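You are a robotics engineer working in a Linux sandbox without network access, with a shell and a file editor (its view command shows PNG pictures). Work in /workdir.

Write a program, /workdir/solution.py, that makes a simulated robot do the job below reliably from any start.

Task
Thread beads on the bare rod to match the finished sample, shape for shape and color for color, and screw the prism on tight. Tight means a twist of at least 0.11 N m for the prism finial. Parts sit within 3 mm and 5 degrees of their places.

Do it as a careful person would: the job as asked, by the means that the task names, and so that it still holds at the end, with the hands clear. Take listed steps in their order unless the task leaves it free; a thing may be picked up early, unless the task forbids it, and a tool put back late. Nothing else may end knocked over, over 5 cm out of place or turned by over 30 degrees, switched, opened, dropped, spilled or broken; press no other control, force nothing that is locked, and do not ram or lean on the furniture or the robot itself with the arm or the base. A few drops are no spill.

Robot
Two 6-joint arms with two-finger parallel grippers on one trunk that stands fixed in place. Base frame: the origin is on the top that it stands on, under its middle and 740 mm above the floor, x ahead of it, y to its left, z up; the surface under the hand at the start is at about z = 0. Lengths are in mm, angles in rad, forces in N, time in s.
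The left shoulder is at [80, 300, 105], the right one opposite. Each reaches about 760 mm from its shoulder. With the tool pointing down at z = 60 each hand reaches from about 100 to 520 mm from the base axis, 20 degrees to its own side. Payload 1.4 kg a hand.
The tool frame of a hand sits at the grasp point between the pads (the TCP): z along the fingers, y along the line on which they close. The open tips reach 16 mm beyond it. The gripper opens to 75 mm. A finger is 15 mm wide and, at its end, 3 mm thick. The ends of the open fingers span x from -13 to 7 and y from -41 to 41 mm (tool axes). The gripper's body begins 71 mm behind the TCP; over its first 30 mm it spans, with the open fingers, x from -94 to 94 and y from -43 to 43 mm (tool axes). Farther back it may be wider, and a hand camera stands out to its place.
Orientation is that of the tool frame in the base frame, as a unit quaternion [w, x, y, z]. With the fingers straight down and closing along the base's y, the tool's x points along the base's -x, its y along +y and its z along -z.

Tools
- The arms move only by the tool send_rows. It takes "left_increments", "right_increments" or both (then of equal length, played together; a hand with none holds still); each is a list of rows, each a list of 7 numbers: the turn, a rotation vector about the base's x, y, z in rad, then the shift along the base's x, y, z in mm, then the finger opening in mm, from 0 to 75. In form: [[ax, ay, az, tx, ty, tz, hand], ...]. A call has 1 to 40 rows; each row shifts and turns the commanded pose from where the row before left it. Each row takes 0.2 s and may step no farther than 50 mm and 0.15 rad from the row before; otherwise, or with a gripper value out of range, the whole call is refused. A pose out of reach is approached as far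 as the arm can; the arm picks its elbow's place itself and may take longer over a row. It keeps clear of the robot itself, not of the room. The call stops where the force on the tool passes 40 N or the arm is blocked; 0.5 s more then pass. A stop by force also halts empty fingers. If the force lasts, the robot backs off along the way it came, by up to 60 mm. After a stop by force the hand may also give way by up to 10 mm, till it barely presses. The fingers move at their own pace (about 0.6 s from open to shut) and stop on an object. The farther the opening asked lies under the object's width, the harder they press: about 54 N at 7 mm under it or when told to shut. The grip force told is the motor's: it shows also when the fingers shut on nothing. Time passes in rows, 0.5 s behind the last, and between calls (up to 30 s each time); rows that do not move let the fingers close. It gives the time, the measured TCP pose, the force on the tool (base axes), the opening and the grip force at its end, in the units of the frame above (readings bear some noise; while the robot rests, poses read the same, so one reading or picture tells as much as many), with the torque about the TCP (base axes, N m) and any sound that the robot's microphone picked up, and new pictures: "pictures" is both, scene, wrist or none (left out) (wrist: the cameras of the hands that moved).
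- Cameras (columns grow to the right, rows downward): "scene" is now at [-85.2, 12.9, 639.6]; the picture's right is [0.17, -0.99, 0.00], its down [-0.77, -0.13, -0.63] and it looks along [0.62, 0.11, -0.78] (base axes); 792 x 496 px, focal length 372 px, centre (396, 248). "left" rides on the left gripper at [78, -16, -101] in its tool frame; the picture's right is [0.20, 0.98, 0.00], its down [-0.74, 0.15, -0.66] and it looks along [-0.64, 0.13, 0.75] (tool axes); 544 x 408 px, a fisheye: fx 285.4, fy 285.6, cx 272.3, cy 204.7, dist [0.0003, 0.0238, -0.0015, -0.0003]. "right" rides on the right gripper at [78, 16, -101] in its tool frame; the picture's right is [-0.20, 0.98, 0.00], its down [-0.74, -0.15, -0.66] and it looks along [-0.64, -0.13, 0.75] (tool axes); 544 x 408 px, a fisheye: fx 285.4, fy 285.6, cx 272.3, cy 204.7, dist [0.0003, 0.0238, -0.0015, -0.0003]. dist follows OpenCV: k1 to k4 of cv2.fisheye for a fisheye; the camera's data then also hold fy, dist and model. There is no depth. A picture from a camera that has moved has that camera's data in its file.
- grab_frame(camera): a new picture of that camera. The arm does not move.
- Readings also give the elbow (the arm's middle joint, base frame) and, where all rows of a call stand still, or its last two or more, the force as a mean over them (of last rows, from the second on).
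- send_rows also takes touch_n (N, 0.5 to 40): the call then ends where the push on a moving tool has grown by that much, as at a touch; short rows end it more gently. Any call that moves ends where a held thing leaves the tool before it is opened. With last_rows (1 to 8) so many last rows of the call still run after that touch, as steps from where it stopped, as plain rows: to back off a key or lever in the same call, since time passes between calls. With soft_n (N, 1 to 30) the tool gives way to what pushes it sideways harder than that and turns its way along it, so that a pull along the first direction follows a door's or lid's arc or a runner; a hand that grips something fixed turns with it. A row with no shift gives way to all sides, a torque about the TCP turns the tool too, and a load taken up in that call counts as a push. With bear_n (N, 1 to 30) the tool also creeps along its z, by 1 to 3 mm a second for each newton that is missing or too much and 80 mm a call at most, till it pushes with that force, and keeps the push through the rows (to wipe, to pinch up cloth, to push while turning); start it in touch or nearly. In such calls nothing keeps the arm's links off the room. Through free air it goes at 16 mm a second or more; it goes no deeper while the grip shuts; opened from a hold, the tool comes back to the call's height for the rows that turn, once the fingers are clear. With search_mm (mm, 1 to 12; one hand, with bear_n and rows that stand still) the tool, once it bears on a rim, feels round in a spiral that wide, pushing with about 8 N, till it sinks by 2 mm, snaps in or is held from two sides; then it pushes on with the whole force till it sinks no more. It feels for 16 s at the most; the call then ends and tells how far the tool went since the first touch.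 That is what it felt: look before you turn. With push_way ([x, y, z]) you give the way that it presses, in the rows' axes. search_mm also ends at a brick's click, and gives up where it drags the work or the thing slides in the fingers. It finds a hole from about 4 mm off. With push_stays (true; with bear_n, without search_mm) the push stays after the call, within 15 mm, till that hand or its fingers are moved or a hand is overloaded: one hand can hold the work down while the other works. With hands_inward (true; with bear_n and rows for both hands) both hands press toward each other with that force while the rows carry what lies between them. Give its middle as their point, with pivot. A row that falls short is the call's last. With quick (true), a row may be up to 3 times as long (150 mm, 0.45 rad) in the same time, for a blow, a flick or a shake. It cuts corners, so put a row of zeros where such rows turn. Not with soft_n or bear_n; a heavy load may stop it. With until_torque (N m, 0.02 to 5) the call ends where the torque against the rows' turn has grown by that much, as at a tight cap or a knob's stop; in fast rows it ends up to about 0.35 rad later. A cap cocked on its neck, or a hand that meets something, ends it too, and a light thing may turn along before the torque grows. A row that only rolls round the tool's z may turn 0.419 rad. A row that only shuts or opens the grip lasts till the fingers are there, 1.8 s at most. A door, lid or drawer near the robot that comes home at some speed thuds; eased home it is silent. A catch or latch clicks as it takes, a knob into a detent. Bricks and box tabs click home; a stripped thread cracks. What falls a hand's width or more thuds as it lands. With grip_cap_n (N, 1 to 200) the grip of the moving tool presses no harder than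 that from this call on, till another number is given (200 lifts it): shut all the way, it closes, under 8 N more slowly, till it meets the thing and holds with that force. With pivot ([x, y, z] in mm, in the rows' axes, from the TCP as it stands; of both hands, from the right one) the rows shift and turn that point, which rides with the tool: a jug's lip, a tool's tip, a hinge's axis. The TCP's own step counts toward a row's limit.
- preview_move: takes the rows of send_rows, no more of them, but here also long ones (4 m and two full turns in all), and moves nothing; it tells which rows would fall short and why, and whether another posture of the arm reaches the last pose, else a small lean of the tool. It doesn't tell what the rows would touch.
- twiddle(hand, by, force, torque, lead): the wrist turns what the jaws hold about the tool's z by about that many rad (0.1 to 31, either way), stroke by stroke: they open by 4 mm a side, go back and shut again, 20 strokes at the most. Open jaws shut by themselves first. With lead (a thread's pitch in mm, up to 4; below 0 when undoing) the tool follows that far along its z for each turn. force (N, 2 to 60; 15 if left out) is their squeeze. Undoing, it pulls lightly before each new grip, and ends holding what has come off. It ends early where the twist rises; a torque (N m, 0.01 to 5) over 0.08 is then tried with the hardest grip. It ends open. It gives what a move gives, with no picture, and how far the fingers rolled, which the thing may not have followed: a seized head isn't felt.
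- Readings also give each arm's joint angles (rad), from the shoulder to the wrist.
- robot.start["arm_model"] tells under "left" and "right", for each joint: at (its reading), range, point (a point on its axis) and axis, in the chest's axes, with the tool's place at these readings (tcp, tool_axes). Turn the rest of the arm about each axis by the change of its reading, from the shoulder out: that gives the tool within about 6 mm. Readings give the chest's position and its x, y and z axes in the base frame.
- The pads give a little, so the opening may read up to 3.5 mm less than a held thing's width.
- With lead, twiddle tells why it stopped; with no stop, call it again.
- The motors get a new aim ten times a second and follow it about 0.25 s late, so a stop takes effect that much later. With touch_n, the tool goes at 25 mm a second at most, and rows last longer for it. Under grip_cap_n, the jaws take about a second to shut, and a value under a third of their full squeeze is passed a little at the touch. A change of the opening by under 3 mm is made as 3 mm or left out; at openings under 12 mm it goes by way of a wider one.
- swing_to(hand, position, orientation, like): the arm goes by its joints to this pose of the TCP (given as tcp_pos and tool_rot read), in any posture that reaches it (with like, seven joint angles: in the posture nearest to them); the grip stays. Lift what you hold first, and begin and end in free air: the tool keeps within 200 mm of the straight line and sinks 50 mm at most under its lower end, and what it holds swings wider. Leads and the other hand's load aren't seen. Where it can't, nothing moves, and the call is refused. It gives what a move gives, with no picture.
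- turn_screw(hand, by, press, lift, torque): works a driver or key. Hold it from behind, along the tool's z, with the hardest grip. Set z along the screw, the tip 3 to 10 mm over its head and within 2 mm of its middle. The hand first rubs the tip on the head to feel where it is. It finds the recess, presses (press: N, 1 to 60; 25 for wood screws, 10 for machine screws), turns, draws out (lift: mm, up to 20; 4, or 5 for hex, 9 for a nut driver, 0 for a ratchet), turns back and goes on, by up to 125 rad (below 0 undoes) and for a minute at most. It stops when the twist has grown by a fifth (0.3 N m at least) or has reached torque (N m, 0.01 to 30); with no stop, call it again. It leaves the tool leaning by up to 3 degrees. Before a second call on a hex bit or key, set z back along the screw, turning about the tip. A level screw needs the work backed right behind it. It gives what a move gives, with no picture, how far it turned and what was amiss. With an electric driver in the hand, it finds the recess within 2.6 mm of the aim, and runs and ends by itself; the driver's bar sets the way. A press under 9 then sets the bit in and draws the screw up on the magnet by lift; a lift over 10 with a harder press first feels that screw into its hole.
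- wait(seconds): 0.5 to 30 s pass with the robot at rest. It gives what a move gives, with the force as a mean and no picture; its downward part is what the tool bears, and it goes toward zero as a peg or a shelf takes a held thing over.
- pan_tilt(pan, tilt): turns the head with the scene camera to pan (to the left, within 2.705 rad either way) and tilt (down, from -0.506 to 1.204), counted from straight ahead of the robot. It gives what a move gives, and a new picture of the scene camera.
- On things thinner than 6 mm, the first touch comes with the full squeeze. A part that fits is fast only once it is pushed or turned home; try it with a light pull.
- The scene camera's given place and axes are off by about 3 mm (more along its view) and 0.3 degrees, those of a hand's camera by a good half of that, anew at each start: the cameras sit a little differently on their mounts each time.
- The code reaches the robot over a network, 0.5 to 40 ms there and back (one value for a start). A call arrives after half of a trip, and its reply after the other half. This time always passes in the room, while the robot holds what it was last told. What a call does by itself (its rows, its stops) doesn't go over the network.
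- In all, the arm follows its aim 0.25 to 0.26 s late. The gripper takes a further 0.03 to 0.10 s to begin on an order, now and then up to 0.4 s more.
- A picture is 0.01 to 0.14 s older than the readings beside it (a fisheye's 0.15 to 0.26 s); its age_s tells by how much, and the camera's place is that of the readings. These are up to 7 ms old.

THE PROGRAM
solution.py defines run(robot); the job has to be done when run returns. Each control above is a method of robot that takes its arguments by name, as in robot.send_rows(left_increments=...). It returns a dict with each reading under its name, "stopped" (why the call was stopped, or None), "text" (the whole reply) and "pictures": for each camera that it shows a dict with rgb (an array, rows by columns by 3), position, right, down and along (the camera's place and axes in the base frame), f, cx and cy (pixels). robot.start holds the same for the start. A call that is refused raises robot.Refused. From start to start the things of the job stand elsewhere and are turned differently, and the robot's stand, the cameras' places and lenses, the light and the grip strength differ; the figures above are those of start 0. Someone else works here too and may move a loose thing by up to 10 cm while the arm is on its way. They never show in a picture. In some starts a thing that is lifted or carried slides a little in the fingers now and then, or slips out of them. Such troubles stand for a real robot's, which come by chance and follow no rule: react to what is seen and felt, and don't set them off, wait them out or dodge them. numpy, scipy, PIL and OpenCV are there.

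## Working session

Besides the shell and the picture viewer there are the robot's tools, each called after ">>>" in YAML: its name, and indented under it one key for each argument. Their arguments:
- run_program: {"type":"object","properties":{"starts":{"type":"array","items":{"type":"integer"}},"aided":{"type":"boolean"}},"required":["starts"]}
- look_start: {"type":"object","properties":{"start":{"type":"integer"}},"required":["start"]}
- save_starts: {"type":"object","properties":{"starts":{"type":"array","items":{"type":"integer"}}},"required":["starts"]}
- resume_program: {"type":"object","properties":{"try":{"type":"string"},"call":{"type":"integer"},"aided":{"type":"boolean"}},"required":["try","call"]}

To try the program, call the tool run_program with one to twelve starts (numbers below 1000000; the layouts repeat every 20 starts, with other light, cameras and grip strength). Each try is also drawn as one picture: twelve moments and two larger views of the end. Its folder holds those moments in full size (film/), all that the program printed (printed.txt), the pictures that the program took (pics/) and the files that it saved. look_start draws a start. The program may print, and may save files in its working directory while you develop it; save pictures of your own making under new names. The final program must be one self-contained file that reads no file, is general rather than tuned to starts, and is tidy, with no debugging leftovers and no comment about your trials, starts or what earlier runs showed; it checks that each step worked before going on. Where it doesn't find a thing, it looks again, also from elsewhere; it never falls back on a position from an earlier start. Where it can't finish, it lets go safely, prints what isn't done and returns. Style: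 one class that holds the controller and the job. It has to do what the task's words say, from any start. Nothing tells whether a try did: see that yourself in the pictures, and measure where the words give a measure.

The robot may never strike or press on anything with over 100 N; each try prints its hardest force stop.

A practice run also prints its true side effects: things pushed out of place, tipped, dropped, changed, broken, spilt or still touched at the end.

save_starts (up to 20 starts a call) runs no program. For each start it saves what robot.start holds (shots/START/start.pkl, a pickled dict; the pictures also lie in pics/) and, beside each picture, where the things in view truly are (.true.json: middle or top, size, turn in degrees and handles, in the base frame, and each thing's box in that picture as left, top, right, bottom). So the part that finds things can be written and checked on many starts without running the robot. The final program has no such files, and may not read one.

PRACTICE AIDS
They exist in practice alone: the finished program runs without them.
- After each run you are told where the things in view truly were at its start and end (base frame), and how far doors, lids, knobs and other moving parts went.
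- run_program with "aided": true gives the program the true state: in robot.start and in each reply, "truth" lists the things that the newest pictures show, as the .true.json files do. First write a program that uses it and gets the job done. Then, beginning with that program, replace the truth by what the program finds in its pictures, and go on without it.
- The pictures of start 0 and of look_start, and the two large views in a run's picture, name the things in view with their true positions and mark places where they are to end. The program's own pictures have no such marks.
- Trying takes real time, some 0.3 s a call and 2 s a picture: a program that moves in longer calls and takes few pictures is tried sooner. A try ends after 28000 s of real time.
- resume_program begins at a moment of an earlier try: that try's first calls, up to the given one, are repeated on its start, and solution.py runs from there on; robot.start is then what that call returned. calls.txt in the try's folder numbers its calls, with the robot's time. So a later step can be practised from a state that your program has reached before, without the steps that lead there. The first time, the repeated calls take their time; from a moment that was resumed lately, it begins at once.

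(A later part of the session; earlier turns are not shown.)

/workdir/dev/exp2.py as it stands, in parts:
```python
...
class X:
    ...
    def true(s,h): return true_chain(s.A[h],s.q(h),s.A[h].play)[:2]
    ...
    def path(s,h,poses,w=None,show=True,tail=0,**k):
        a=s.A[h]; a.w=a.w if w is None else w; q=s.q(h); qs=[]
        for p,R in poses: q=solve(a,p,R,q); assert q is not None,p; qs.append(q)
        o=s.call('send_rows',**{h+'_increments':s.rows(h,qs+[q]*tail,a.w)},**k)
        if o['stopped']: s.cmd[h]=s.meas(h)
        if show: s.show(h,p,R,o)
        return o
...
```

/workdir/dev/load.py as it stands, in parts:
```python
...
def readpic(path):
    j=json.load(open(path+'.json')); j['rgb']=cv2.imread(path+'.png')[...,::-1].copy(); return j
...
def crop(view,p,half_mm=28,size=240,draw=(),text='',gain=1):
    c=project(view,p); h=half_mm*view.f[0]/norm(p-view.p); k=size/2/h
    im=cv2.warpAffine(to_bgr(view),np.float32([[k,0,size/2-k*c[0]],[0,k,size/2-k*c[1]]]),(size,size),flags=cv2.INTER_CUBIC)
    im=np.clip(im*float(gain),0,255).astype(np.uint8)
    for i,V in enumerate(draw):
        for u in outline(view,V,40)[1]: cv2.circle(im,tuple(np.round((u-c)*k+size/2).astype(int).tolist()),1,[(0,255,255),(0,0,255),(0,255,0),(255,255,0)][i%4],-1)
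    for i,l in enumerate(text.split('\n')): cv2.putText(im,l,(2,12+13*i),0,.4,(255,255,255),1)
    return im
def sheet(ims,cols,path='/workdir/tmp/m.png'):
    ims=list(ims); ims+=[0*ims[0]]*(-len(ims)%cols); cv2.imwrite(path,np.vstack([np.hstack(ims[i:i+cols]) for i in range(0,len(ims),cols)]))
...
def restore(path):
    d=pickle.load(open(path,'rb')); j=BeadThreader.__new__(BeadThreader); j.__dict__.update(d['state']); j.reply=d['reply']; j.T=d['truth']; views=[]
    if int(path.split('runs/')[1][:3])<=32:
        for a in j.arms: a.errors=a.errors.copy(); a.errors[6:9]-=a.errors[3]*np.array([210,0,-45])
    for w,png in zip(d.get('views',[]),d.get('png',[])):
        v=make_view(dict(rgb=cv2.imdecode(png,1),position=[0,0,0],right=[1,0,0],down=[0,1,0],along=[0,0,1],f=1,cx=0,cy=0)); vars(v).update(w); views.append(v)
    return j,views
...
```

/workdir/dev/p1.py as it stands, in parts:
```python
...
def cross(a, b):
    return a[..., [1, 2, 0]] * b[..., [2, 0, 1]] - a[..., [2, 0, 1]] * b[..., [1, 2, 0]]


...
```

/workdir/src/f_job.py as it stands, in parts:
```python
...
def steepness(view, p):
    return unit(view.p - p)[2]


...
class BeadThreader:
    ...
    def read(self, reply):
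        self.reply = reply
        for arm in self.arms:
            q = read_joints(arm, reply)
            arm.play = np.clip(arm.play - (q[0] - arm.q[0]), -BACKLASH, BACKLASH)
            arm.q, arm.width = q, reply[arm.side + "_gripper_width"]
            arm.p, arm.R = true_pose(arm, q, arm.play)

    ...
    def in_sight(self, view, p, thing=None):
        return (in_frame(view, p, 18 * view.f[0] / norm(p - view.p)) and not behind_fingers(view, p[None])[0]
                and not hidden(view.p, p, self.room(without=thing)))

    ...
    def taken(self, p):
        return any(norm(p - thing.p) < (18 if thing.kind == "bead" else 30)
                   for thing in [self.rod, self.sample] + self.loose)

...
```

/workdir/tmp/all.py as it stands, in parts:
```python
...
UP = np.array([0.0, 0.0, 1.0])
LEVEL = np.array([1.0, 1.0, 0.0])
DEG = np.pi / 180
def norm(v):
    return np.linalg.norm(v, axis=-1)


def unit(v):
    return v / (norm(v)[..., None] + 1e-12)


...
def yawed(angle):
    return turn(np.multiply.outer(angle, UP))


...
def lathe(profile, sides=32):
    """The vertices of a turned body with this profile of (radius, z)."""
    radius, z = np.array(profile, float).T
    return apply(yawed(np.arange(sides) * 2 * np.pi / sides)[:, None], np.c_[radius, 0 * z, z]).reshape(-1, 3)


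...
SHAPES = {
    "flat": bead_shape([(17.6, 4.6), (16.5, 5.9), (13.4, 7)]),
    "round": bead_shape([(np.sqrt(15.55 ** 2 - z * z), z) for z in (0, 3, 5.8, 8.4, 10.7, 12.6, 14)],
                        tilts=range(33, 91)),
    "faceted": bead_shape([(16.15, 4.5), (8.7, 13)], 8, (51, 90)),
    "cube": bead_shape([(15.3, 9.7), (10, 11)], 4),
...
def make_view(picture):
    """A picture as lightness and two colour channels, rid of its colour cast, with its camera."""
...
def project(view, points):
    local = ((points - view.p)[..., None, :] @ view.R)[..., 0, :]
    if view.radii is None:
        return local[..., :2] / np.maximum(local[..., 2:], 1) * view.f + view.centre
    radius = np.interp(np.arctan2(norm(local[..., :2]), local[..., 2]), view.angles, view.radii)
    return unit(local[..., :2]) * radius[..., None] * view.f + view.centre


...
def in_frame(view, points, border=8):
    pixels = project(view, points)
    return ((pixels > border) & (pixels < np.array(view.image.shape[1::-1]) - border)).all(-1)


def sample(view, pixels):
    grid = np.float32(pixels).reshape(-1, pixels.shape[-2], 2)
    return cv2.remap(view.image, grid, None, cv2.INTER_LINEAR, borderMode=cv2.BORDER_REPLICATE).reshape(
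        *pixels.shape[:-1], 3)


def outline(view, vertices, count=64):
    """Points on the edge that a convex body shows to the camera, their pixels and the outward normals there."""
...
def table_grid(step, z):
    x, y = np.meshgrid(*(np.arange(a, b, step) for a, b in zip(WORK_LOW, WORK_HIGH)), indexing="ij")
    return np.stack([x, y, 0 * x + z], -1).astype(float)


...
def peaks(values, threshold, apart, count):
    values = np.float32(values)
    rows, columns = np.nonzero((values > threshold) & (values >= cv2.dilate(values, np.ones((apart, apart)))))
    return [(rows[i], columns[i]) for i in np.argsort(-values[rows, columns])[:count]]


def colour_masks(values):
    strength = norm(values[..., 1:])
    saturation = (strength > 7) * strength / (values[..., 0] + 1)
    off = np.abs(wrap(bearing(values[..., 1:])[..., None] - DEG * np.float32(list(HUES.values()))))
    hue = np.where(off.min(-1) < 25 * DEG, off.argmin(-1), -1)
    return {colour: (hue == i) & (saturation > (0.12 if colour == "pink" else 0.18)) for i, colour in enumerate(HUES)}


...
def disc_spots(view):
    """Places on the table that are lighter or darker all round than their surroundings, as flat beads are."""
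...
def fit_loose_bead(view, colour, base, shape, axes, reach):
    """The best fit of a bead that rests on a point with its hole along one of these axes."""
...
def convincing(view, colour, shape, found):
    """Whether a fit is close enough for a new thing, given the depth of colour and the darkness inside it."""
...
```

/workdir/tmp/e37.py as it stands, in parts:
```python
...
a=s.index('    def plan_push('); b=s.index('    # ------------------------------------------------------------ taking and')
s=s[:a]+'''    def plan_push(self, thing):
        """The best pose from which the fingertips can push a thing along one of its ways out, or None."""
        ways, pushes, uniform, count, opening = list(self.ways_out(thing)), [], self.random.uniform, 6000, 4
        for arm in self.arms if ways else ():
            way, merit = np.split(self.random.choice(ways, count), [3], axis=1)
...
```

View /workdir/runs/051_start33013/film.png

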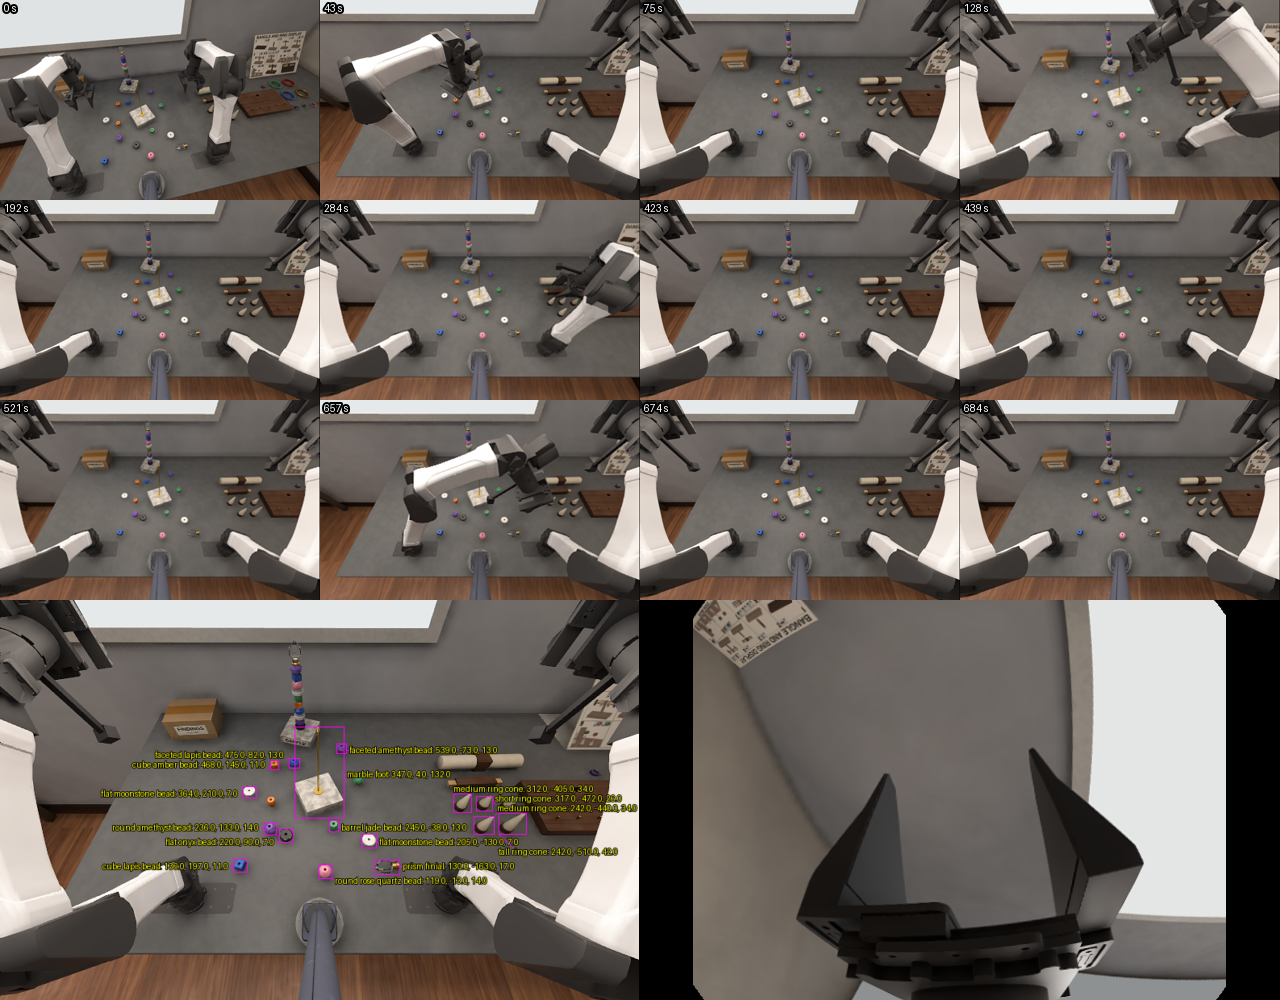

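```bash
cd /workdir && cat > tmp/v.py <<'E'
exec(open('/workdir/dev/load.py').read())
ims=[]
for f in sorted(glob.glob('runs/051_start33013/pics/*.png')):
    n=int(os.path.basename(f)[:3])
    if n>225: break
    v=make_view(readpic(f[:-4])); v.key=None
    p=np.array([185,51,7.]) if n<=110 else np.array([220,90,7.])
    if not in_frame(v,p,20): continue
    sp=[(c,q) for c,q in disc_spots(v) if c=='black' and norm(q-p)<(10 if 'scene' in f else 45)]
    txt=os.path.basename(f)[:-4]
    for c,q in sp:
        fd=fit_loose_bead(v,'black',q*LEVEL,'flat',[UP],8); txt+=f'\nm {fd.match:.2f} {convincing(v,"black","flat",fd)}'
    ims.append(crop(v,p,60,180,text=txt,gain=1.3))
sheet(ims[:48],8)
E
python3 tmp/v.py; sed -n 1,140p src/b_*.py
```

```text
# ---------------------------------------------------------------- the things and their outlines in pictures

def lathe(profile, sides=32):
    """The vertices of a turned body with this profile of (radius, z)."""
    radius, z = np.array(profile, float).T
    return apply(yawed(np.arange(sides) * 2 * np.pi / sides)[:, None], np.c_[radius, 0 * z, z]).reshape(-1, 3)


def bead_shape(half, sides=32, tilts=(90,)):
    """A bead from half its profile; besides upright, it can rest with its hole at these tilts in degrees."""
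    return SimpleNamespace(vertices=lathe(half + [(r, -z) for r, z in half], sides), sides=sides,
                           tilts=np.r_[0, tilts] * DEG, height=2 * half[-1][1])


SHAPES = {
    "flat": bead_shape([(17.6, 4.6), (16.5, 5.9), (13.4, 7)]),
    "round": bead_shape([(np.sqrt(15.55 ** 2 - z * z), z) for z in (0, 3, 5.8, 8.4, 10.7, 12.6, 14)],
                        tilts=range(33, 91)),
    "faceted": bead_shape([(16.15, 4.5), (8.7, 13)], 8, (51, 90)),
    "cube": bead_shape([(15.3, 9.7), (10, 11)], 4),
    "barrel": bead_shape([(12.15, 0), (11.8, 4.5), (10.85, 9), (9.4, 13)]),
}
HUES = {"amber": 27, "brass": 43, "green": 140, "blue": 221, "violet": 265, "pink": 342}
FOOT_HALF, FOOT_TOP, SEAT, ROD_TOP, SAMPLE_TOP, PRISM_HALF, PRISM_RADIUS = 55, 31, 36, 263.5, 316, 30, 17
BEDDING = 0.2
FOOT_FACE = lathe([(FOOT_HALF * np.sqrt(2), 0)], 4) @ yawed(np.pi / 4)
NUT = lathe([(10.5, -30), (10.5, -26.5), (8.6, -15)])
NUT_MIDDLE = -22
LIT_RIM = lathe([(17.1, 5.2)])
GLASS = lathe([(8, -15), (16, -6), (16, 9), (0.5, 30)], 16)
FINGER_FACES = np.array([[0, -1, 0, 0], [0, 1, 0.25, 8.5], [1, 0, 0, 8.5], [0, 0, 1, 17], [0, 0, -1, 100],
                         [-0.66, 0, 0.75, 15], [-1, 0, 0, 75]])
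OPPONENT = np.array([[1, 1, 1], [2, -1, -1], [0, np.sqrt(3), -np.sqrt(3)]], np.float32).T / 3


def make_view(picture):
    """A picture as lightness and two colour channels, rid of its colour cast, with its camera."""
    rgb = cv2.GaussianBlur(np.asarray(picture["rgb"], np.float32), (0, 0), 0.7)
    pixels = rgb[::4, ::4].reshape(-1, 3)
    grey = pixels[(np.ptp(pixels, axis=1) < 0.25 * pixels.max(1)) & (pixels.min(1) > 35) & (pixels.max(1) < 240)]
    cast = np.median(grey / grey.mean(1, keepdims=True), axis=0) if len(grey) else 1
    p, R = picture_pose(picture)
    angles, radii = np.linspace(0, np.pi, 1000), None
    if "dist" in picture:
        radii = angles * np.polyval([*picture["dist"][::-1], 1], np.minimum(angles, 1.4) ** 2)
    return SimpleNamespace(image=(rgb / cast) @ OPPONENT, p=p, R=R, angles=angles, radii=radii, jaws=[],
                           f=np.array([picture["f"], picture.get("fy", picture["f"])]),
                           centre=np.array([picture["cx"], picture["cy"]]))


def project(view, points):
    local = ((points - view.p)[..., None, :] @ view.R)[..., 0, :]
    if view.radii is None:
        return local[..., :2] / np.maximum(local[..., 2:], 1) * view.f + view.centre
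    radius = np.interp(np.arctan2(norm(local[..., :2]), local[..., 2]), view.angles, view.radii)
    return unit(local[..., :2]) * radius[..., None] * view.f + view.centre


def ray(view, pixel):
    flat = (pixel - view.centre) / view.f
    angle = np.arctan(norm(flat)) if view.radii is None else np.interp(norm(flat), view.radii, view.angles)
    return view.R @ np.r_[unit(flat) * np.sin(angle), np.cos(angle)]


def in_frame(view, points, border=8):
    pixels = project(view, points)
    return ((pixels > border) & (pixels < np.array(view.image.shape[1::-1]) - border)).all(-1)


def sample(view, pixels):
    grid = np.float32(pixels).reshape(-1, pixels.shape[-2], 2)
    return cv2.remap(view.image, grid, None, cv2.INTER_LINEAR, borderMode=cv2.BORDER_REPLICATE).reshape(
        *pixels.shape[:-1], 3)


def outline(view, vertices, count=64):
    """Points on the edge that a convex body shows to the camera, their pixels and the outward normals there."""
    pixels = project(view, vertices)
    ring = cv2.convexHull(np.float32(pixels), returnPoints=False)[:, 0]
    ring = np.r_[ring, ring[0]]
    along = np.r_[0, np.cumsum(norm(np.diff(pixels[ring], axis=0)))]
    points = interpolate((np.arange(count) + [[0.5], [0.51]]) * along[-1] / count, along, vertices[ring])
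    here, ahead = project(view, points)
    return points[0], here, unit(ahead - here) @ [[0, -1], [1, 0]]


def behind_fingers(view, points):
    covered = np.zeros(len(points), bool)
    for p, R in view.jaws:
        near, far = (((x - p) @ R) @ FINGER_FACES[:, :3].T - FINGER_FACES[:, 3] for x in (points, view.p))
        crossing = near / (near - far + 1e-9)
        covered |= (np.where(near > 0, np.where(far > 0, 1, crossing), 0).max(1)
                    < np.where(far > 0, np.where(near > 0, 0, crossing), 1).min(1))
    return covered


def contrast(view, colour, pixels, normals):
    """How much these pixels look like the edge of a thing of this colour."""
    step = sample(view, pixels - normals) - sample(view, pixels + normals)
    if colour in HUES:
        return step @ np.float32([0, np.cos(HUES[colour] * DEG), np.sin(HUES[colour] * DEG)])
    return {"white": step[..., 0], "black": -step[..., 0]}.get(colour, norm(step))


def best_shift(view, traces, reach):
    """The shift in pixels that lays outlines on the strongest edges."""
    steps = np.arange(-np.ceil(reach), np.ceil(reach) + 1)
    shifts = np.stack(combinations(steps, steps), -1)
    strength = sum(np.log1p(np.maximum(contrast(view, colour, pixels + shifts[:, None], normals), 0) / 3).sum(1)
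                   for colour, _, pixels, normals in traces)
    return shifts[np.argmax(strength * (1 - 0.05 * (norm(shifts) / (reach + 1)) ** 2))]


def find_edges(view, colour, pixels, normals):
    """For each pixel: how far along its normal the nearest edge lies, and how much to trust that."""
    offsets = np.arange(-3, 3.1, 0.5)
    profile = contrast(view, colour, pixels[:, None] + offsets[:, None] * normals[:, None], normals[:, None])
    peak = np.clip(np.argmax(profile * np.exp(-offsets ** 2 / 18), axis=1), 2, len(offsets) - 3)
    before, top, after = (profile[np.arange(len(peak)), peak + k] for k in (-2, 0, 2))
    between = np.clip((after - before) / np.maximum(2 * (2 * top - before - after), 1e-3), -1, 1)
    return offsets[peak] + between, np.clip((top - 1.5) / max(3, 0.4 * np.median(top)), 0, 1)


def fit(views, parts, p, R, spread, reach=0.0, span=np.inf):
    """Moves a body of convex (vertices, colour) parts till its outline lies on the edges in the views.

    spread is the doubt in its shift and turn, reach how far off it is sought, and span how far from its middle
    the outline counts. The result's match runs from 0 to 1; its score tells like shapes apart.
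    """
    change, spread = np.zeros(7), np.r_[spread, 0.4] + 1e-4
    for stage in range(0 if reach else 1, 6):
        at, axes, rows = p + change[:3], turn(change[3:6]) @ R, []
        for view in views:
            traces = []
            for vertices, colour in parts:
                trace = outline(view, at + vertices @ axes.T)
                kept = in_frame(view, trace[0], 3) & ~behind_fingers(view, trace[0])
                kept &= np.abs((trace[0] - at) @ axes[:, 2]) < span
                traces.append((colour, *(x[kept | (kept.sum() < 8)] for x in trace)))
            shift = None if stage else best_shift(view, traces, min(40, reach * view.f[0] / norm(at - view.p)))
```

View /workdir/tmp/m.png

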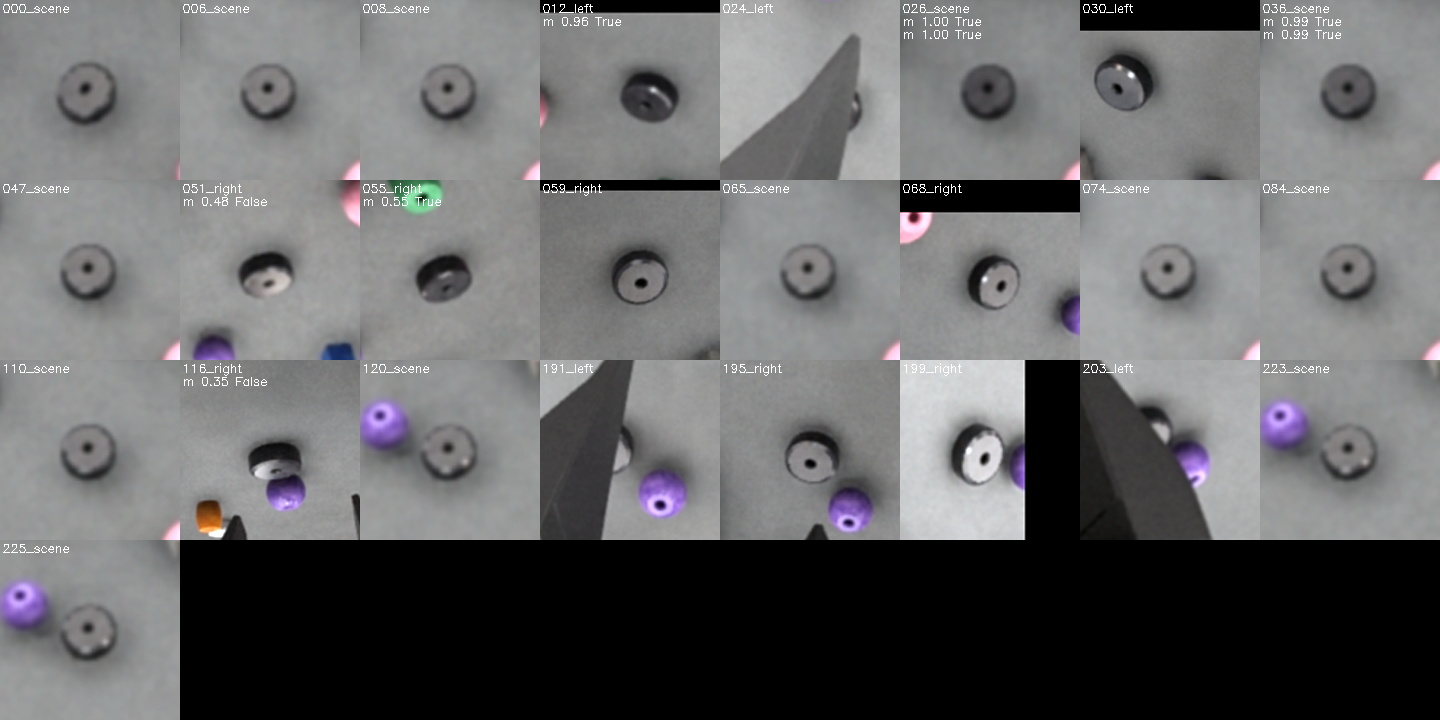

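```bash
cd /workdir && ls shots | sort -n | tr '\n' ' '; ls dev; nproc; sed -n 140,175p src/b_*.py
```

```text
0 1 2 3 4 5 6 7 8 9 10 11 12 13 14 15 16 17 18 19 an2.py
an2b.py
an2c.py
an2d.py
cal.py
cam.py
cr.py
drops.py
e1.py
e2.py
e3.py
e4.py
e5.py
e6.py
e7.py
e8.py
ed.py
exp2.py
exp_base.py
fake.py
fit0.py
foot.py
hooks.py
hooks_base.py
hooks_hold.py
hooks_normal.py
hooks_undo.py
kin.py
lag.py
lg.py
load.py
mk.sh
mont.py
moves.py
p1.py
path.py
sc.py
side.py
sights.py
slips.py
tr.py
tw.py
tw2.py
tw3.py
z_dev.py
2
            shift = None if stage else best_shift(view, traces, min(40, reach * view.f[0] / norm(at - view.p)))
            for colour, points, pixels, normals in traces:
                if stage:
                    miss, trust = find_edges(view, colour, pixels + change[6] * normals, normals)
                else:
                    miss, trust = normals @ shift, np.ones(len(normals))
                slope = ((project(view, points + 0.1 * np.eye(3)[:, None]) - pixels) * normals).sum(-1).T / 0.1
                rows.append(np.c_[slope, np.cross(points - at, slope), np.ones(len(miss)), miss, trust])
        rows = np.vstack(rows)
        J, miss, trust = rows[:, :7], rows[:, 7], rows[:, 8]
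        weight = 2 * trust / (1 + (miss / (np.inf, 2, 1, 0.6, 0.6, 0.6)[stage]) ** 2)
        step = np.linalg.solve(J.T * weight @ J + np.diag(spread ** -2), J.T @ (weight * miss) - change / spread ** 2)
        change, miss = change + step, miss - J @ step
    return SimpleNamespace(p=p + change[:3], R=turn(change[3:6]) @ R,
                           match=np.mean(trust * np.exp(-miss ** 2)) * np.exp(-(change[6] / 1.5) ** 4),
                           score=np.mean(trust / (1 + (miss / 0.4) ** 2)) - 0.1 * change[6] ** 2)
```

>>> save_starts:
  starts: [500,501,502,503,504,505,506,507,508,509,510,511,512,513,514,515,516,517,518,519]

```text
shots/500: start.pkl, pics/000_scene.true.json, pics/000_right.true.json, pics/000_left.true.json
shots/501: start.pkl, pics/000_scene.true.json, pics/000_right.true.json, pics/000_left.true.json
shots/502: start.pkl, pics/000_scene.true.json, pics/000_right.true.json, pics/000_left.true.json
shots/503: start.pkl, pics/000_scene.true.json, pics/000_right.true.json, pics/000_left.true.json
shots/504: start.pkl, pics/000_scene.true.json, pics/000_right.true.json, pics/000_left.true.json
shots/505: start.pkl, pics/000_scene.true.json, pics/000_right.true.json, pics/000_left.true.json
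shots/506: start.pkl, pics/000_scene.true.json, pics/000_right.true.json, pics/000_left.true.json
shots/507: start.pkl, pics/000_scene.true.json, pics/000_right.true.json, pics/000_left.true.json
shots/508: start.pkl, pics/000_scene.true.json, pics/000_right.true.json, pics/000_left.true.json
shots/509: start.pkl, pics/000_scene.true.json, pics/000_right.true.json, pics/000_left.true.json
shots/510: start.pkl, pics/000_scene.true.json, pics/000_right.true.json, pics/000_left.true.json
shots/511: start.pkl, pics/000_scene.true.json, pics/000_right.true.json, pics/000_left.true.json
shots/512: start.pkl, pics/000_scene.true.json, pics/000_right.true.json, pics/000_left.true.json
shots/513: start.pkl, pics/000_scene.true.json, pics/000_right.true.json, pics/000_left.true.json
shots/514: start.pkl, pics/000_scene.true.json, pics/000_right.true.json, pics/000_left.true.json
shots/515: start.pkl, pics/000_scene.true.json, pics/000_right.true.json, pics/000_left.true.json
shots/516: start.pkl, pics/000_scene.true.json, pics/000_right.true.json, pics/000_left.true.json
shots/517: start.pkl, pics/000_scene.true.json, pics/000_right.true.json, pics/000_left.true.json
shots/518: start.pkl, pics/000_scene.true.json, pics/000_right.true.json, pics/000_left.true.json
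shots/519: start.pkl, pics/000_scene.true.json, pics/000_right.true.json, pics/000_left.true.json
```

>>> save_starts:
  starts: [520,521,522,523,524,525,526,527,528,529,530,531,532,533,534,535,536,537,538,539]

```text
shots/520: start.pkl, pics/000_scene.true.json, pics/000_right.true.json, pics/000_left.true.json
shots/521: start.pkl, pics/000_scene.true.json, pics/000_right.true.json, pics/000_left.true.json
shots/522: start.pkl, pics/000_scene.true.json, pics/000_right.true.json, pics/000_left.true.json
shots/523: start.pkl, pics/000_scene.true.json, pics/000_right.true.json, pics/000_left.true.json
shots/524: start.pkl, pics/000_scene.true.json, pics/000_right.true.json, pics/000_left.true.json
shots/525: start.pkl, pics/000_scene.true.json, pics/000_right.true.json, pics/000_left.true.json
shots/526: start.pkl, pics/000_scene.true.json, pics/000_right.true.json, pics/000_left.true.json
shots/527: start.pkl, pics/000_scene.true.json, pics/000_right.true.json, pics/000_left.true.json
shots/528: start.pkl, pics/000_scene.true.json, pics/000_right.true.json, pics/000_left.true.json
shots/529: start.pkl, pics/000_scene.true.json, pics/000_right.true.json, pics/000_left.true.json
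shots/530: start.pkl, pics/000_scene.true.json, pics/000_right.true.json, pics/000_left.true.json
shots/531: start.pkl, pics/000_scene.true.json, pics/000_right.true.json, pics/000_left.true.json
shots/532: start.pkl, pics/000_scene.true.json, pics/000_right.true.json, pics/000_left.true.json
shots/533: start.pkl, pics/000_scene.true.json, pics/000_right.true.json, pics/000_left.true.json
shots/534: start.pkl, pics/000_scene.true.json, pics/000_right.true.json, pics/000_left.true.json
shots/535: start.pkl, pics/000_scene.true.json, pics/000_right.true.json, pics/000_left.true.json
shots/536: start.pkl, pics/000_scene.true.json, pics/000_right.true.json, pics/000_left.true.json
shots/537: start.pkl, pics/000_scene.true.json, pics/000_right.true.json, pics/000_left.true.json
shots/538: start.pkl, pics/000_scene.true.json, pics/000_right.true.json, pics/000_left.true.json
shots/539: start.pkl, pics/000_scene.true.json, pics/000_right.true.json, pics/000_left.true.json
```

>>> save_starts:
  starts: [540,541,542,543,544,545,546,547,548,549,550,551,552,553,554,555,556,557,558,559]

```text
shots/540: start.pkl, pics/000_scene.true.json, pics/000_right.true.json, pics/000_left.true.json
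shots/541: start.pkl, pics/000_scene.true.json, pics/000_right.true.json, pics/000_left.true.json
shots/542: start.pkl, pics/000_scene.true.json, pics/000_right.true.json, pics/000_left.true.json
shots/543: start.pkl, pics/000_scene.true.json, pics/000_right.true.json, pics/000_left.true.json
shots/544: start.pkl, pics/000_scene.true.json, pics/000_right.true.json, pics/000_left.true.json
shots/545: start.pkl, pics/000_scene.true.json, pics/000_right.true.json, pics/000_left.true.json
shots/546: start.pkl, pics/000_scene.true.json, pics/000_right.true.json, pics/000_left.true.json
shots/547: start.pkl, pics/000_scene.true.json, pics/000_right.true.json, pics/000_left.true.json
shots/548: start.pkl, pics/000_scene.true.json, pics/000_right.true.json, pics/000_left.true.json
shots/549: start.pkl, pics/000_scene.true.json, pics/000_right.true.json, pics/000_left.true.json
shots/550: start.pkl, pics/000_scene.true.json, pics/000_right.true.json, pics/000_left.true.json
shots/551: start.pkl, pics/000_scene.true.json, pics/000_right.true.json, pics/000_left.true.json
shots/552: start.pkl, pics/000_scene.true.json, pics/000_right.true.json, pics/000_left.true.json
shots/553: start.pkl, pics/000_scene.true.json, pics/000_right.true.json, pics/000_left.true.json
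shots/554: start.pkl, pics/000_scene.true.json, pics/000_right.true.json, pics/000_left.true.json
shots/555: start.pkl, pics/000_scene.true.json, pics/000_right.true.json, pics/000_left.true.json
shots/556: start.pkl, pics/000_scene.true.json, pics/000_right.true.json, pics/000_left.true.json
shots/557: start.pkl, pics/000_scene.true.json, pics/000_right.true.json, pics/000_left.true.json
shots/558: start.pkl, pics/000_scene.true.json, pics/000_right.true.json, pics/000_left.true.json
shots/559: start.pkl, pics/000_scene.true.json, pics/000_right.true.json, pics/000_left.true.json
```

>>> save_starts:
  starts: [560,561,562,563,564,565,566,567,568,569,570,571,572,573,574,575,576,577,578,579]

```text
shots/560: start.pkl, pics/000_scene.true.json, pics/000_right.true.json, pics/000_left.true.json
shots/561: start.pkl, pics/000_scene.true.json, pics/000_right.true.json, pics/000_left.true.json
shots/562: start.pkl, pics/000_scene.true.json, pics/000_right.true.json, pics/000_left.true.json
shots/563: start.pkl, pics/000_scene.true.json, pics/000_right.true.json, pics/000_left.true.json
shots/564: start.pkl, pics/000_scene.true.json, pics/000_right.true.json, pics/000_left.true.json
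shots/565: start.pkl, pics/000_scene.true.json, pics/000_right.true.json, pics/000_left.true.json
shots/566: start.pkl, pics/000_scene.true.json, pics/000_right.true.json, pics/000_left.true.json
shots/567: start.pkl, pics/000_scene.true.json, pics/000_right.true.json, pics/000_left.true.json
shots/568: start.pkl, pics/000_scene.true.json, pics/000_right.true.json, pics/000_left.true.json
shots/569: start.pkl, pics/000_scene.true.json, pics/000_right.true.json, pics/000_left.true.json
shots/570: start.pkl, pics/000_scene.true.json, pics/000_right.true.json, pics/000_left.true.json
shots/571: start.pkl, pics/000_scene.true.json, pics/000_right.true.json, pics/000_left.true.json
shots/572: start.pkl, pics/000_scene.true.json, pics/000_right.true.json, pics/000_left.true.json
shots/573: start.pkl, pics/000_scene.true.json, pics/000_right.true.json, pics/000_left.true.json
shots/574: start.pkl, pics/000_scene.true.json, pics/000_right.true.json, pics/000_left.true.json
shots/575: start.pkl, pics/000_scene.true.json, pics/000_right.true.json, pics/000_left.true.json
shots/576: start.pkl, pics/000_scene.true.json, pics/000_right.true.json, pics/000_left.true.json
shots/577: start.pkl, pics/000_scene.true.json, pics/000_right.true.json, pics/000_left.true.json
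shots/578: start.pkl, pics/000_scene.true.json, pics/000_right.true.json, pics/000_left.true.json
shots/579: start.pkl, pics/000_scene.true.json, pics/000_right.true.json, pics/000_left.true.json
```

>>> save_starts:
  starts: [580,581,582,583,584,585,586,587,588,589,590,591,592,593,594,595,596,597,598,599]

```text
shots/580: start.pkl, pics/000_scene.true.json, pics/000_right.true.json, pics/000_left.true.json
shots/581: start.pkl, pics/000_scene.true.json, pics/000_right.true.json, pics/000_left.true.json
shots/582: start.pkl, pics/000_scene.true.json, pics/000_right.true.json, pics/000_left.true.json
shots/583: start.pkl, pics/000_scene.true.json, pics/000_right.true.json, pics/000_left.true.json
shots/584: start.pkl, pics/000_scene.true.json, pics/000_right.true.json, pics/000_left.true.json
shots/585: start.pkl, pics/000_scene.true.json, pics/000_right.true.json, pics/000_left.true.json
shots/586: start.pkl, pics/000_scene.true.json, pics/000_right.true.json, pics/000_left.true.json
shots/587: start.pkl, pics/000_scene.true.json, pics/000_right.true.json, pics/000_left.true.json
shots/588: start.pkl, pics/000_scene.true.json, pics/000_right.true.json, pics/000_left.true.json
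shots/589: start.pkl, pics/000_scene.true.json, pics/000_right.true.json, pics/000_left.true.json
shots/590: start.pkl, pics/000_scene.true.json, pics/000_right.true.json, pics/000_left.true.json
shots/591: start.pkl, pics/000_scene.true.json, pics/000_right.true.json, pics/000_left.true.json
shots/592: start.pkl, pics/000_scene.true.json, pics/000_right.true.json, pics/000_left.true.json
shots/593: start.pkl, pics/000_scene.true.json, pics/000_right.true.json, pics/000_left.true.json
shots/594: start.pkl, pics/000_scene.true.json, pics/000_right.true.json, pics/000_left.true.json
shots/595: start.pkl, pics/000_scene.true.json, pics/000_right.true.json, pics/000_left.true.json
shots/596: start.pkl, pics/000_scene.true.json, pics/000_right.true.json, pics/000_left.true.json
shots/597: start.pkl, pics/000_scene.true.json, pics/000_right.true.json, pics/000_left.true.json
shots/598: start.pkl, pics/000_scene.true.json, pics/000_right.true.json, pics/000_left.true.json
shots/599: start.pkl, pics/000_scene.true.json, pics/000_right.true.json, pics/000_left.true.json
```

>>> save_starts:
  starts: [600,601,602,603,604,605,606,607,608,609,610,611,612,613,614,615,616,617,618,619]

```text
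shots/600: start.pkl, pics/000_scene.true.json, pics/000_right.true.json, pics/000_left.true.json
shots/601: start.pkl, pics/000_scene.true.json, pics/000_right.true.json, pics/000_left.true.json
shots/602: start.pkl, pics/000_scene.true.json, pics/000_right.true.json, pics/000_left.true.json
shots/603: start.pkl, pics/000_scene.true.json, pics/000_right.true.json, pics/000_left.true.json
shots/604: start.pkl, pics/000_scene.true.json, pics/000_right.true.json, pics/000_left.true.json
shots/605: start.pkl, pics/000_scene.true.json, pics/000_right.true.json, pics/000_left.true.json
shots/606: start.pkl, pics/000_scene.true.json, pics/000_right.true.json, pics/000_left.true.json
shots/607: start.pkl, pics/000_scene.true.json, pics/000_right.true.json, pics/000_left.true.json
shots/608: start.pkl, pics/000_scene.true.json, pics/000_right.true.json, pics/000_left.true.json
shots/609: start.pkl, pics/000_scene.true.json, pics/000_right.true.json, pics/000_left.true.json
shots/610: start.pkl, pics/000_scene.true.json, pics/000_right.true.json, pics/000_left.true.json
shots/611: start.pkl, pics/000_scene.true.json, pics/000_right.true.json, pics/000_left.true.json
shots/612: start.pkl, pics/000_scene.true.json, pics/000_right.true.json, pics/000_left.true.json
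shots/613: start.pkl, pics/000_scene.true.json, pics/000_right.true.json, pics/000_left.true.json
shots/614: start.pkl, pics/000_scene.true.json, pics/000_right.true.json, pics/000_left.true.json
shots/615: start.pkl, pics/000_scene.true.json, pics/000_right.true.json, pics/000_left.true.json
shots/616: start.pkl, pics/000_scene.true.json, pics/000_right.true.json, pics/000_left.true.json
shots/617: start.pkl, pics/000_scene.true.json, pics/000_right.true.json, pics/000_left.true.json
shots/618: start.pkl, pics/000_scene.true.json, pics/000_right.true.json, pics/000_left.true.json
shots/619: start.pkl, pics/000_scene.true.json, pics/000_right.true.json, pics/000_left.true.json
```

>>> save_starts:
  starts: [620,621,622,623,624,625,626,627,628,629,630,631,632,633,634,635,636,637,638,639]

```text
shots/620: start.pkl, pics/000_scene.true.json, pics/000_right.true.json, pics/000_left.true.json
shots/621: start.pkl, pics/000_scene.true.json, pics/000_right.true.json, pics/000_left.true.json
shots/622: start.pkl, pics/000_scene.true.json, pics/000_right.true.json, pics/000_left.true.json
shots/623: start.pkl, pics/000_scene.true.json, pics/000_right.true.json, pics/000_left.true.json
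shots/624: start.pkl, pics/000_scene.true.json, pics/000_right.true.json, pics/000_left.true.json
shots/625: start.pkl, pics/000_scene.true.json, pics/000_right.true.json, pics/000_left.true.json
shots/626: start.pkl, pics/000_scene.true.json, pics/000_right.true.json, pics/000_left.true.json
shots/627: start.pkl, pics/000_scene.true.json, pics/000_right.true.json, pics/000_left.true.json
shots/628: start.pkl, pics/000_scene.true.json, pics/000_right.true.json, pics/000_left.true.json
shots/629: start.pkl, pics/000_scene.true.json, pics/000_right.true.json, pics/000_left.true.json
shots/630: start.pkl, pics/000_scene.true.json, pics/000_right.true.json, pics/000_left.true.json
shots/631: start.pkl, pics/000_scene.true.json, pics/000_right.true.json, pics/000_left.true.json
shots/632: start.pkl, pics/000_scene.true.json, pics/000_right.true.json, pics/000_left.true.json
shots/633: start.pkl, pics/000_scene.true.json, pics/000_right.true.json, pics/000_left.true.json
shots/634: start.pkl, pics/000_scene.true.json, pics/000_right.true.json, pics/000_left.true.json
shots/635: start.pkl, pics/000_scene.true.json, pics/000_right.true.json, pics/000_left.true.json
shots/636: start.pkl, pics/000_scene.true.json, pics/000_right.true.json, pics/000_left.true.json
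shots/637: start.pkl, pics/000_scene.true.json, pics/000_right.true.json, pics/000_left.true.json
shots/638: start.pkl, pics/000_scene.true.json, pics/000_right.true.json, pics/000_left.true.json
shots/639: start.pkl, pics/000_scene.true.json, pics/000_right.true.json, pics/000_left.true.json
```

```bash
cd /workdir; cat > tmp/v.py <<'E'
exec(open('/workdir/dev/load.py').read())
out=[]
for s in sorted(map(int,os.listdir('shots'))):
    T=json.load(open(f'shots/{s}/pics/000_scene.true.json')); T=T if isinstance(T,list) else T['things']
    t=[t for t in T if 'onyx' in t['name']]
    if not t: continue
    v=make_view(readpic(f'shots/{s}/pics/000_scene')); v.key=None
    p=np.array(t[0]['centre'])
    sp=[(c,q) for c,q in disc_spots(v) if norm(q-p)<15]
    txt=str(s); ok=False
    for c,q in sp[:1]:
        fd=fit_loose_bead(v,c,q*LEVEL,'flat',[UP],8); ok=c=='black' and convincing(v,c,"flat",fd) and fd.match>0.7; txt+=f' {c[0]} {fd.match:.2f}'
    fd=fit_loose_bead(v,'black',p*LEVEL,'flat',[UP],10)
    edge = outline(v, fd.p + SHAPES['flat'].vertices @ fd.R.T)[1]
    rings = sample(v, edge.mean(0) + np.multiply.outer([0.35, 0.55, 0.75, 1.6], edge - edge.mean(0)))
    ins=np.median(rings[:3,:,0])/(1+np.median(rings[3,:,0]))
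    out.append((ins,ok,crop(v,p,40,110,text=txt+f'\n{ins:.2f} '+'MISS'*(not ok),gain=1.2)))
out.sort(key=lambda x:(x[1],-x[0]))
print(len(out),sum(o[1] for o in out),np.percentile([o[0] for o in out],[0,25,50,75,90,95,100]))
sheet([o[2] for o in out[:48]],12)
E
python3 tmp/v.py
```

```text
160 102 [0.41 0.48 0.62 0.73 0.82 0.89 1.03]
```

View /workdir/tmp/m.png

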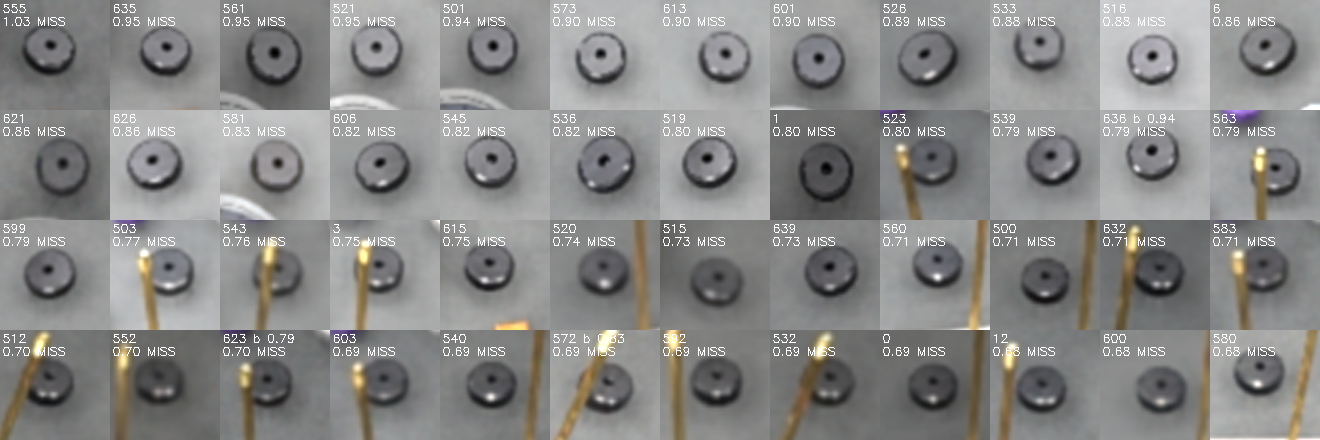

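```bash
cd /workdir && for r in $(ls runs | cut -c1-3 | sort -u); do echo -n "$r:$(ls runs/${r}_*/st/*_look.pkl 2>/dev/null | wc -l) "; done; echo; cat > dev/black.py <<'E'
exec(open('/workdir/dev/load.py').read())
def new_spots(view, count=12):
    grid = table_grid(2, 9)
    values = sample(view, project(view, grid))
    light, plain = np.log(5 + values[..., 0]), cv2.blur(np.float32(sum(colour_masks(values).values())), (9, 9)) < 0.4
    *rims, outer = (np.array([np.roll(light, np.round(way * r / 2).astype(int), (0, 1))
                                    for way in yawed(np.arange(16) * np.pi / 8)[:, :2, 0]]) for r in (14, 16.5, 19, 28))
    even = np.abs(outer - np.median(outer, axis=0)) < 0.2
    score = (np.clip((outer - np.min(rims, axis=0)) / 0.25, -1, 1) * even).mean(0) * (plain & in_frame(view, grid))
    score = cv2.blur(np.float32(score), (3, 3))
    return [(score[c], grid[c]) for c in peaks(score, 0.3, 21, count)]
def feats(v, fd):
    edge = outline(v, fd.p + SHAPES['flat'].vertices @ fd.R.T)[1]
    rings = sample(v, edge.mean(0) + np.multiply.outer([0.35, 0.55, 0.75, 0.9, 1.6], edge - edge.mean(0)))
    out = 1 + np.median(rings[-1, :, 0]); ins = rings[:3] / out
    mouth = fd.p + fd.R[:, 2] * 7 * np.sign(fd.R[:, 2] @ (v.p - fd.p))
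    hole = sample(v, project(v, mouth + lathe([(1.5, 0)], 8) @ fd.R.T))[:, 0].mean() / out
    return dict(match=fd.match, ins=np.median(ins[..., 0]), depth=np.percentile(norm(ins[..., 1:]), 75), rim=np.median(rings[3, :, 0]) / out, hole=hole, up=fd.R[2, 2] > 0.99)
def process(src):
    if 'shots' in src:
        T = json.load(open(src + '.true.json')); T = T if isinstance(T, list) else T['things']
        v = make_view(readpic(src)); v.key = 'scene'; j = None
        true = np.array([t['centre'] for t in T if 'onyx' in t['name']][0]); vis = True
        others = np.array([t['centre'] for t in T if 'onyx' not in t['name'] and ('bead' in t['name'] or 'prism' in t['name'])])
        views = [v]
    else:
        j, views = restore(src)
        if j.rod is None or 'flat onyx bead' not in j.T or len(views) > 1 or any(a.load for a in j.arms): return []
        true = np.array(j.T['flat onyx bead'][0]['centre']); j.loose = [t for t in j.loose if t.colour != 'black']; j.clutter = []
    res = []
    for v in views:
        if j: vis = true[2] < 40 and steepness(v, true) > 0.45 and j.in_sight(v, true)
        C = []
        for rank, (sc, p) in enumerate(new_spots(v)):
            if j is None and norm(others - p).min() < 18: continue
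            if j and not (not j.taken(p) and steepness(v, p) > 0.45 and j.in_sight(v, p)): continue
            fd = fit_loose_bead(v, 'black', p * LEVEL, 'flat', [UP], 8)
            if fd.match < 0.9: fd = fit_loose_bead(v, 'black', p * LEVEL, 'flat', [UP, *yawed(np.arange(0, 180, 15) * DEG)[:, 0]], 8)
            if j and j.taken(fd.p): continue
            C.append(dict(score=sc, rank=rank, p=fd.p, true=norm(np.cross(unit(fd.p - v.p), true - v.p)) < (12 if v.radii is None else 35), **feats(v, fd)))
        res.append(dict(src=src, scene=v.radii is None, vis=vis, true=true, C=C))
    return res
if __name__ == '__main__':
    import multiprocessing as mp, random
    S = sorted(glob.glob('/workdir/shots/*/pics/000_scene.png')); S = [s[:-4] for s in S]
    Lk = sorted(glob.glob('/workdir/runs/049_*/st/*_look.pkl') + glob.glob('/workdir/runs/03[2-9]_*/st/*_look.pkl'))
    n = lambda f: int(os.path.basename(f)[:4]); random.seed(0)
    S += random.sample([f for f in Lk if 14 < n(f) < 125], 700) + random.sample([f for f in Lk if 125 <= n(f) < 650], 1200)
    with mp.Pool(2) as P: R = sum(P.map(process, S, 10), [])
    pickle.dump(R, open('/workdir/tmp/black.pkl', 'wb')); print(len(R))
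E
OMP_NUM_THREADS=1 OPENBLAS_NUM_THREADS=1 timeout 3000 python3 dev/black.py
```

```text
002:0 003:0 004:0 005:0 006:0 007:0 008:0 009:0 010:0 011:0 012:0 013:0 014:0 015:4 016:46 017:315 018:202 019:299 020:0 021:0 022:0 023:0 024:0 025:0 026:0 027:0 028:0 029:0 030:0 031:16 032:1644 033:382 034:1596 035:43 036:14 037:3 038:18 039:1635 040:0 041:1711 042:0 043:2 044:2 045:2 046:0 047:0 048:2 049:1604 050:3 051:0 
1516
```

```bash
cd /workdir && cat > tmp/b2.py <<'E'
exec(open('/workdir/dev/load.py').read())
R=pickle.load(open('tmp/black.pkl','rb'))
for nm,sel in (('shots',lambda r:'shots' in r['src']),('scene',lambda r:'runs' in r['src'] and r['scene']),('wrist',lambda r:not r['scene'])):
    X=[r for r in R if sel(r)]; V=[r for r in X if r['vis']]
    T=[next((c for c in r['C'] if c['true']),None) for r in V]; F=[c for r in X for c in r['C'] if not c['true']]
    print(nm,len(X),'visible',len(V),'cand',sum(t is not None for t in T),'false cands',len(F))
    T=[t for t in T if t]
    for k in('score','rank','match','ins','rim','hole','depth'): print('   ',k,np.percentile([t[k] for t in T],[0,2,10,50,90,98,100]),'| false m>.7',np.percentile([t[k] for t in F if t['match']>.7]+[np.nan]*(not any(t['match']>.7 for t in F)),[0,10,50,90,100]))
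    for rn,rule in (('old',lambda c:c['depth']<.2 and c['match']>max(.7,.15+c['ins'])),('rim',lambda c:c['depth']<.2 and c['match']>max(.7,.15+min(c['ins'],c['rim']))),('hole',lambda c:c['depth']<.2 and c['match']>max(.7,.15+min(c['ins'],c['hole']))),('both',lambda c:c['depth']<.2 and c['match']>max(.7,.15+(c['rim']+c['hole'])/2))):
        print('  ',rn,'true',sum(map(rule,T)),'false',sum(map(rule,F)), 'false s>.5',sum(rule(c) and c['score']>.5 for c in F))
ims=[]
for r in R:
    for c in r['C']:
        if not c['true'] and c['match']>.7 and c['depth']<.2 and len(ims)<48:
            v=make_view(readpic(r['src'])) if 'shots' in r['src'] else restore(r['src'])[1][0]
            ims.append(crop(v,c['p'],50,130,text=f"s{c['score']:.2f} m{c['match']:.2f}\ni{c['ins']:.2f} r{c['rim']:.2f}\nh{c['hole']:.2f} {int(c['up'])}"))
if ims: sheet(ims,12)
E
python3 tmp/b2.py
```

```text
shots 160 visible 160 cand 159 false cands 1353
    score [0.84 0.91 0.94 1.   1.   1.   1.  ] | false m>.7 [0.6  0.76 0.78 0.81 1.  ]
    rank [0. 0. 0. 0. 0. 0. 0.] | false m>.7 [ 0.   1.   4.   8.3 11. ]
    match [0.78 0.84 0.93 0.98 0.99 0.99 1.  ] | false m>.7 [0.7  0.8  0.83 0.84 0.99]
    ins [0.41 0.42 0.44 0.62 0.82 0.94 1.04] | false m>.7 [0.23 0.25 0.29 0.33 0.81]
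    rim [0.37 0.38 0.42 0.54 0.63 0.69 0.73] | false m>.7 [0.24 0.29 0.35 0.42 0.9 ]
    hole [0.1  0.13 0.19 0.29 0.41 0.47 0.93] | false m>.7 [0.13 0.16 0.19 0.5  1.19]
    depth [0.01 0.01 0.01 0.02 0.03 0.07 0.21] | false m>.7 [0.01 0.14 0.16 0.17 0.4 ]
   old true 134 false 239 false s>.5 239
   rim true 153 false 239 false s>.5 239
   hole true 158 false 241 false s>.5 241
   both true 157 false 239 false s>.5 239
scene 375 visible 153 cand 153 false cands 1873
    score [0.62 0.86 0.91 1.   1.   1.   1.  ] | false m>.7 [0.53 0.55 0.63 0.71 0.78]
    rank [0. 0. 0. 0. 0. 0. 6.] | false m>.7 [ 1.  2.  5. 10. 11.]
    match [0.4  0.86 0.93 0.98 0.99 0.99 0.99] | false m>.7 [0.7  0.7  0.72 0.75 0.78]
    ins [0.3  0.46 0.46 0.56 0.81 0.85 0.89] | false m>.7 [0.69 0.71 0.77 0.83 0.94]
    rim [0.31 0.41 0.45 0.51 0.63 0.68 0.69] | false m>.7 [0.74 0.79 0.87 0.9  0.97]
    hole [0.11 0.15 0.18 0.28 0.41 0.51 0.94] | false m>.7 [0.55 0.65 0.79 0.88 1.01]
    depth [0.01 0.01 0.01 0.02 0.03 0.03 0.04] | false m>.7 [0.03 0.04 0.17 0.39 0.65]
   old true 133 false 0 false s>.5 0
   rim true 152 false 0 false s>.5 0
   hole true 150 false 0 false s>.5 0
   both true 150 false 0 false s>.5 0
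wrist 981 visible 113 cand 109 false cands 2042
    score [0.59 0.7  0.81 0.95 1.   1.   1.  ] | false m>.7 [0.31 0.33 0.45 0.53 0.74]
    rank [0. 0. 0. 0. 0. 1. 5.] | false m>.7 [ 0.   1.   7.  10.9 11. ]
    match [0.4  0.73 0.88 0.96 0.99 0.99 0.99] | false m>.7 [0.7  0.71 0.75 0.79 0.8 ]
    ins [0.28 0.4  0.43 0.47 0.84 1.02 1.12] | false m>.7 [0.24 0.6  0.78 1.14 1.25]
    rim [0.28 0.34 0.36 0.46 0.55 0.61 0.63] | false m>.7 [0.58 0.64 0.81 0.89 0.93]
    hole [0.06 0.1  0.15 0.32 0.45 0.5  0.9 ] | false m>.7 [0.28 0.55 0.94 1.17 1.39]
    depth [0.01 0.01 0.01 0.02 0.03 0.03 0.03] | false m>.7 [0.06 0.26 0.34 0.51 0.68]
   old true 88 false 1 false s>.5 1
   rim true 107 false 1 false s>.5 1
   hole true 106 false 1 false s>.5 1
   both true 106 false 1 false s>.5 1
```

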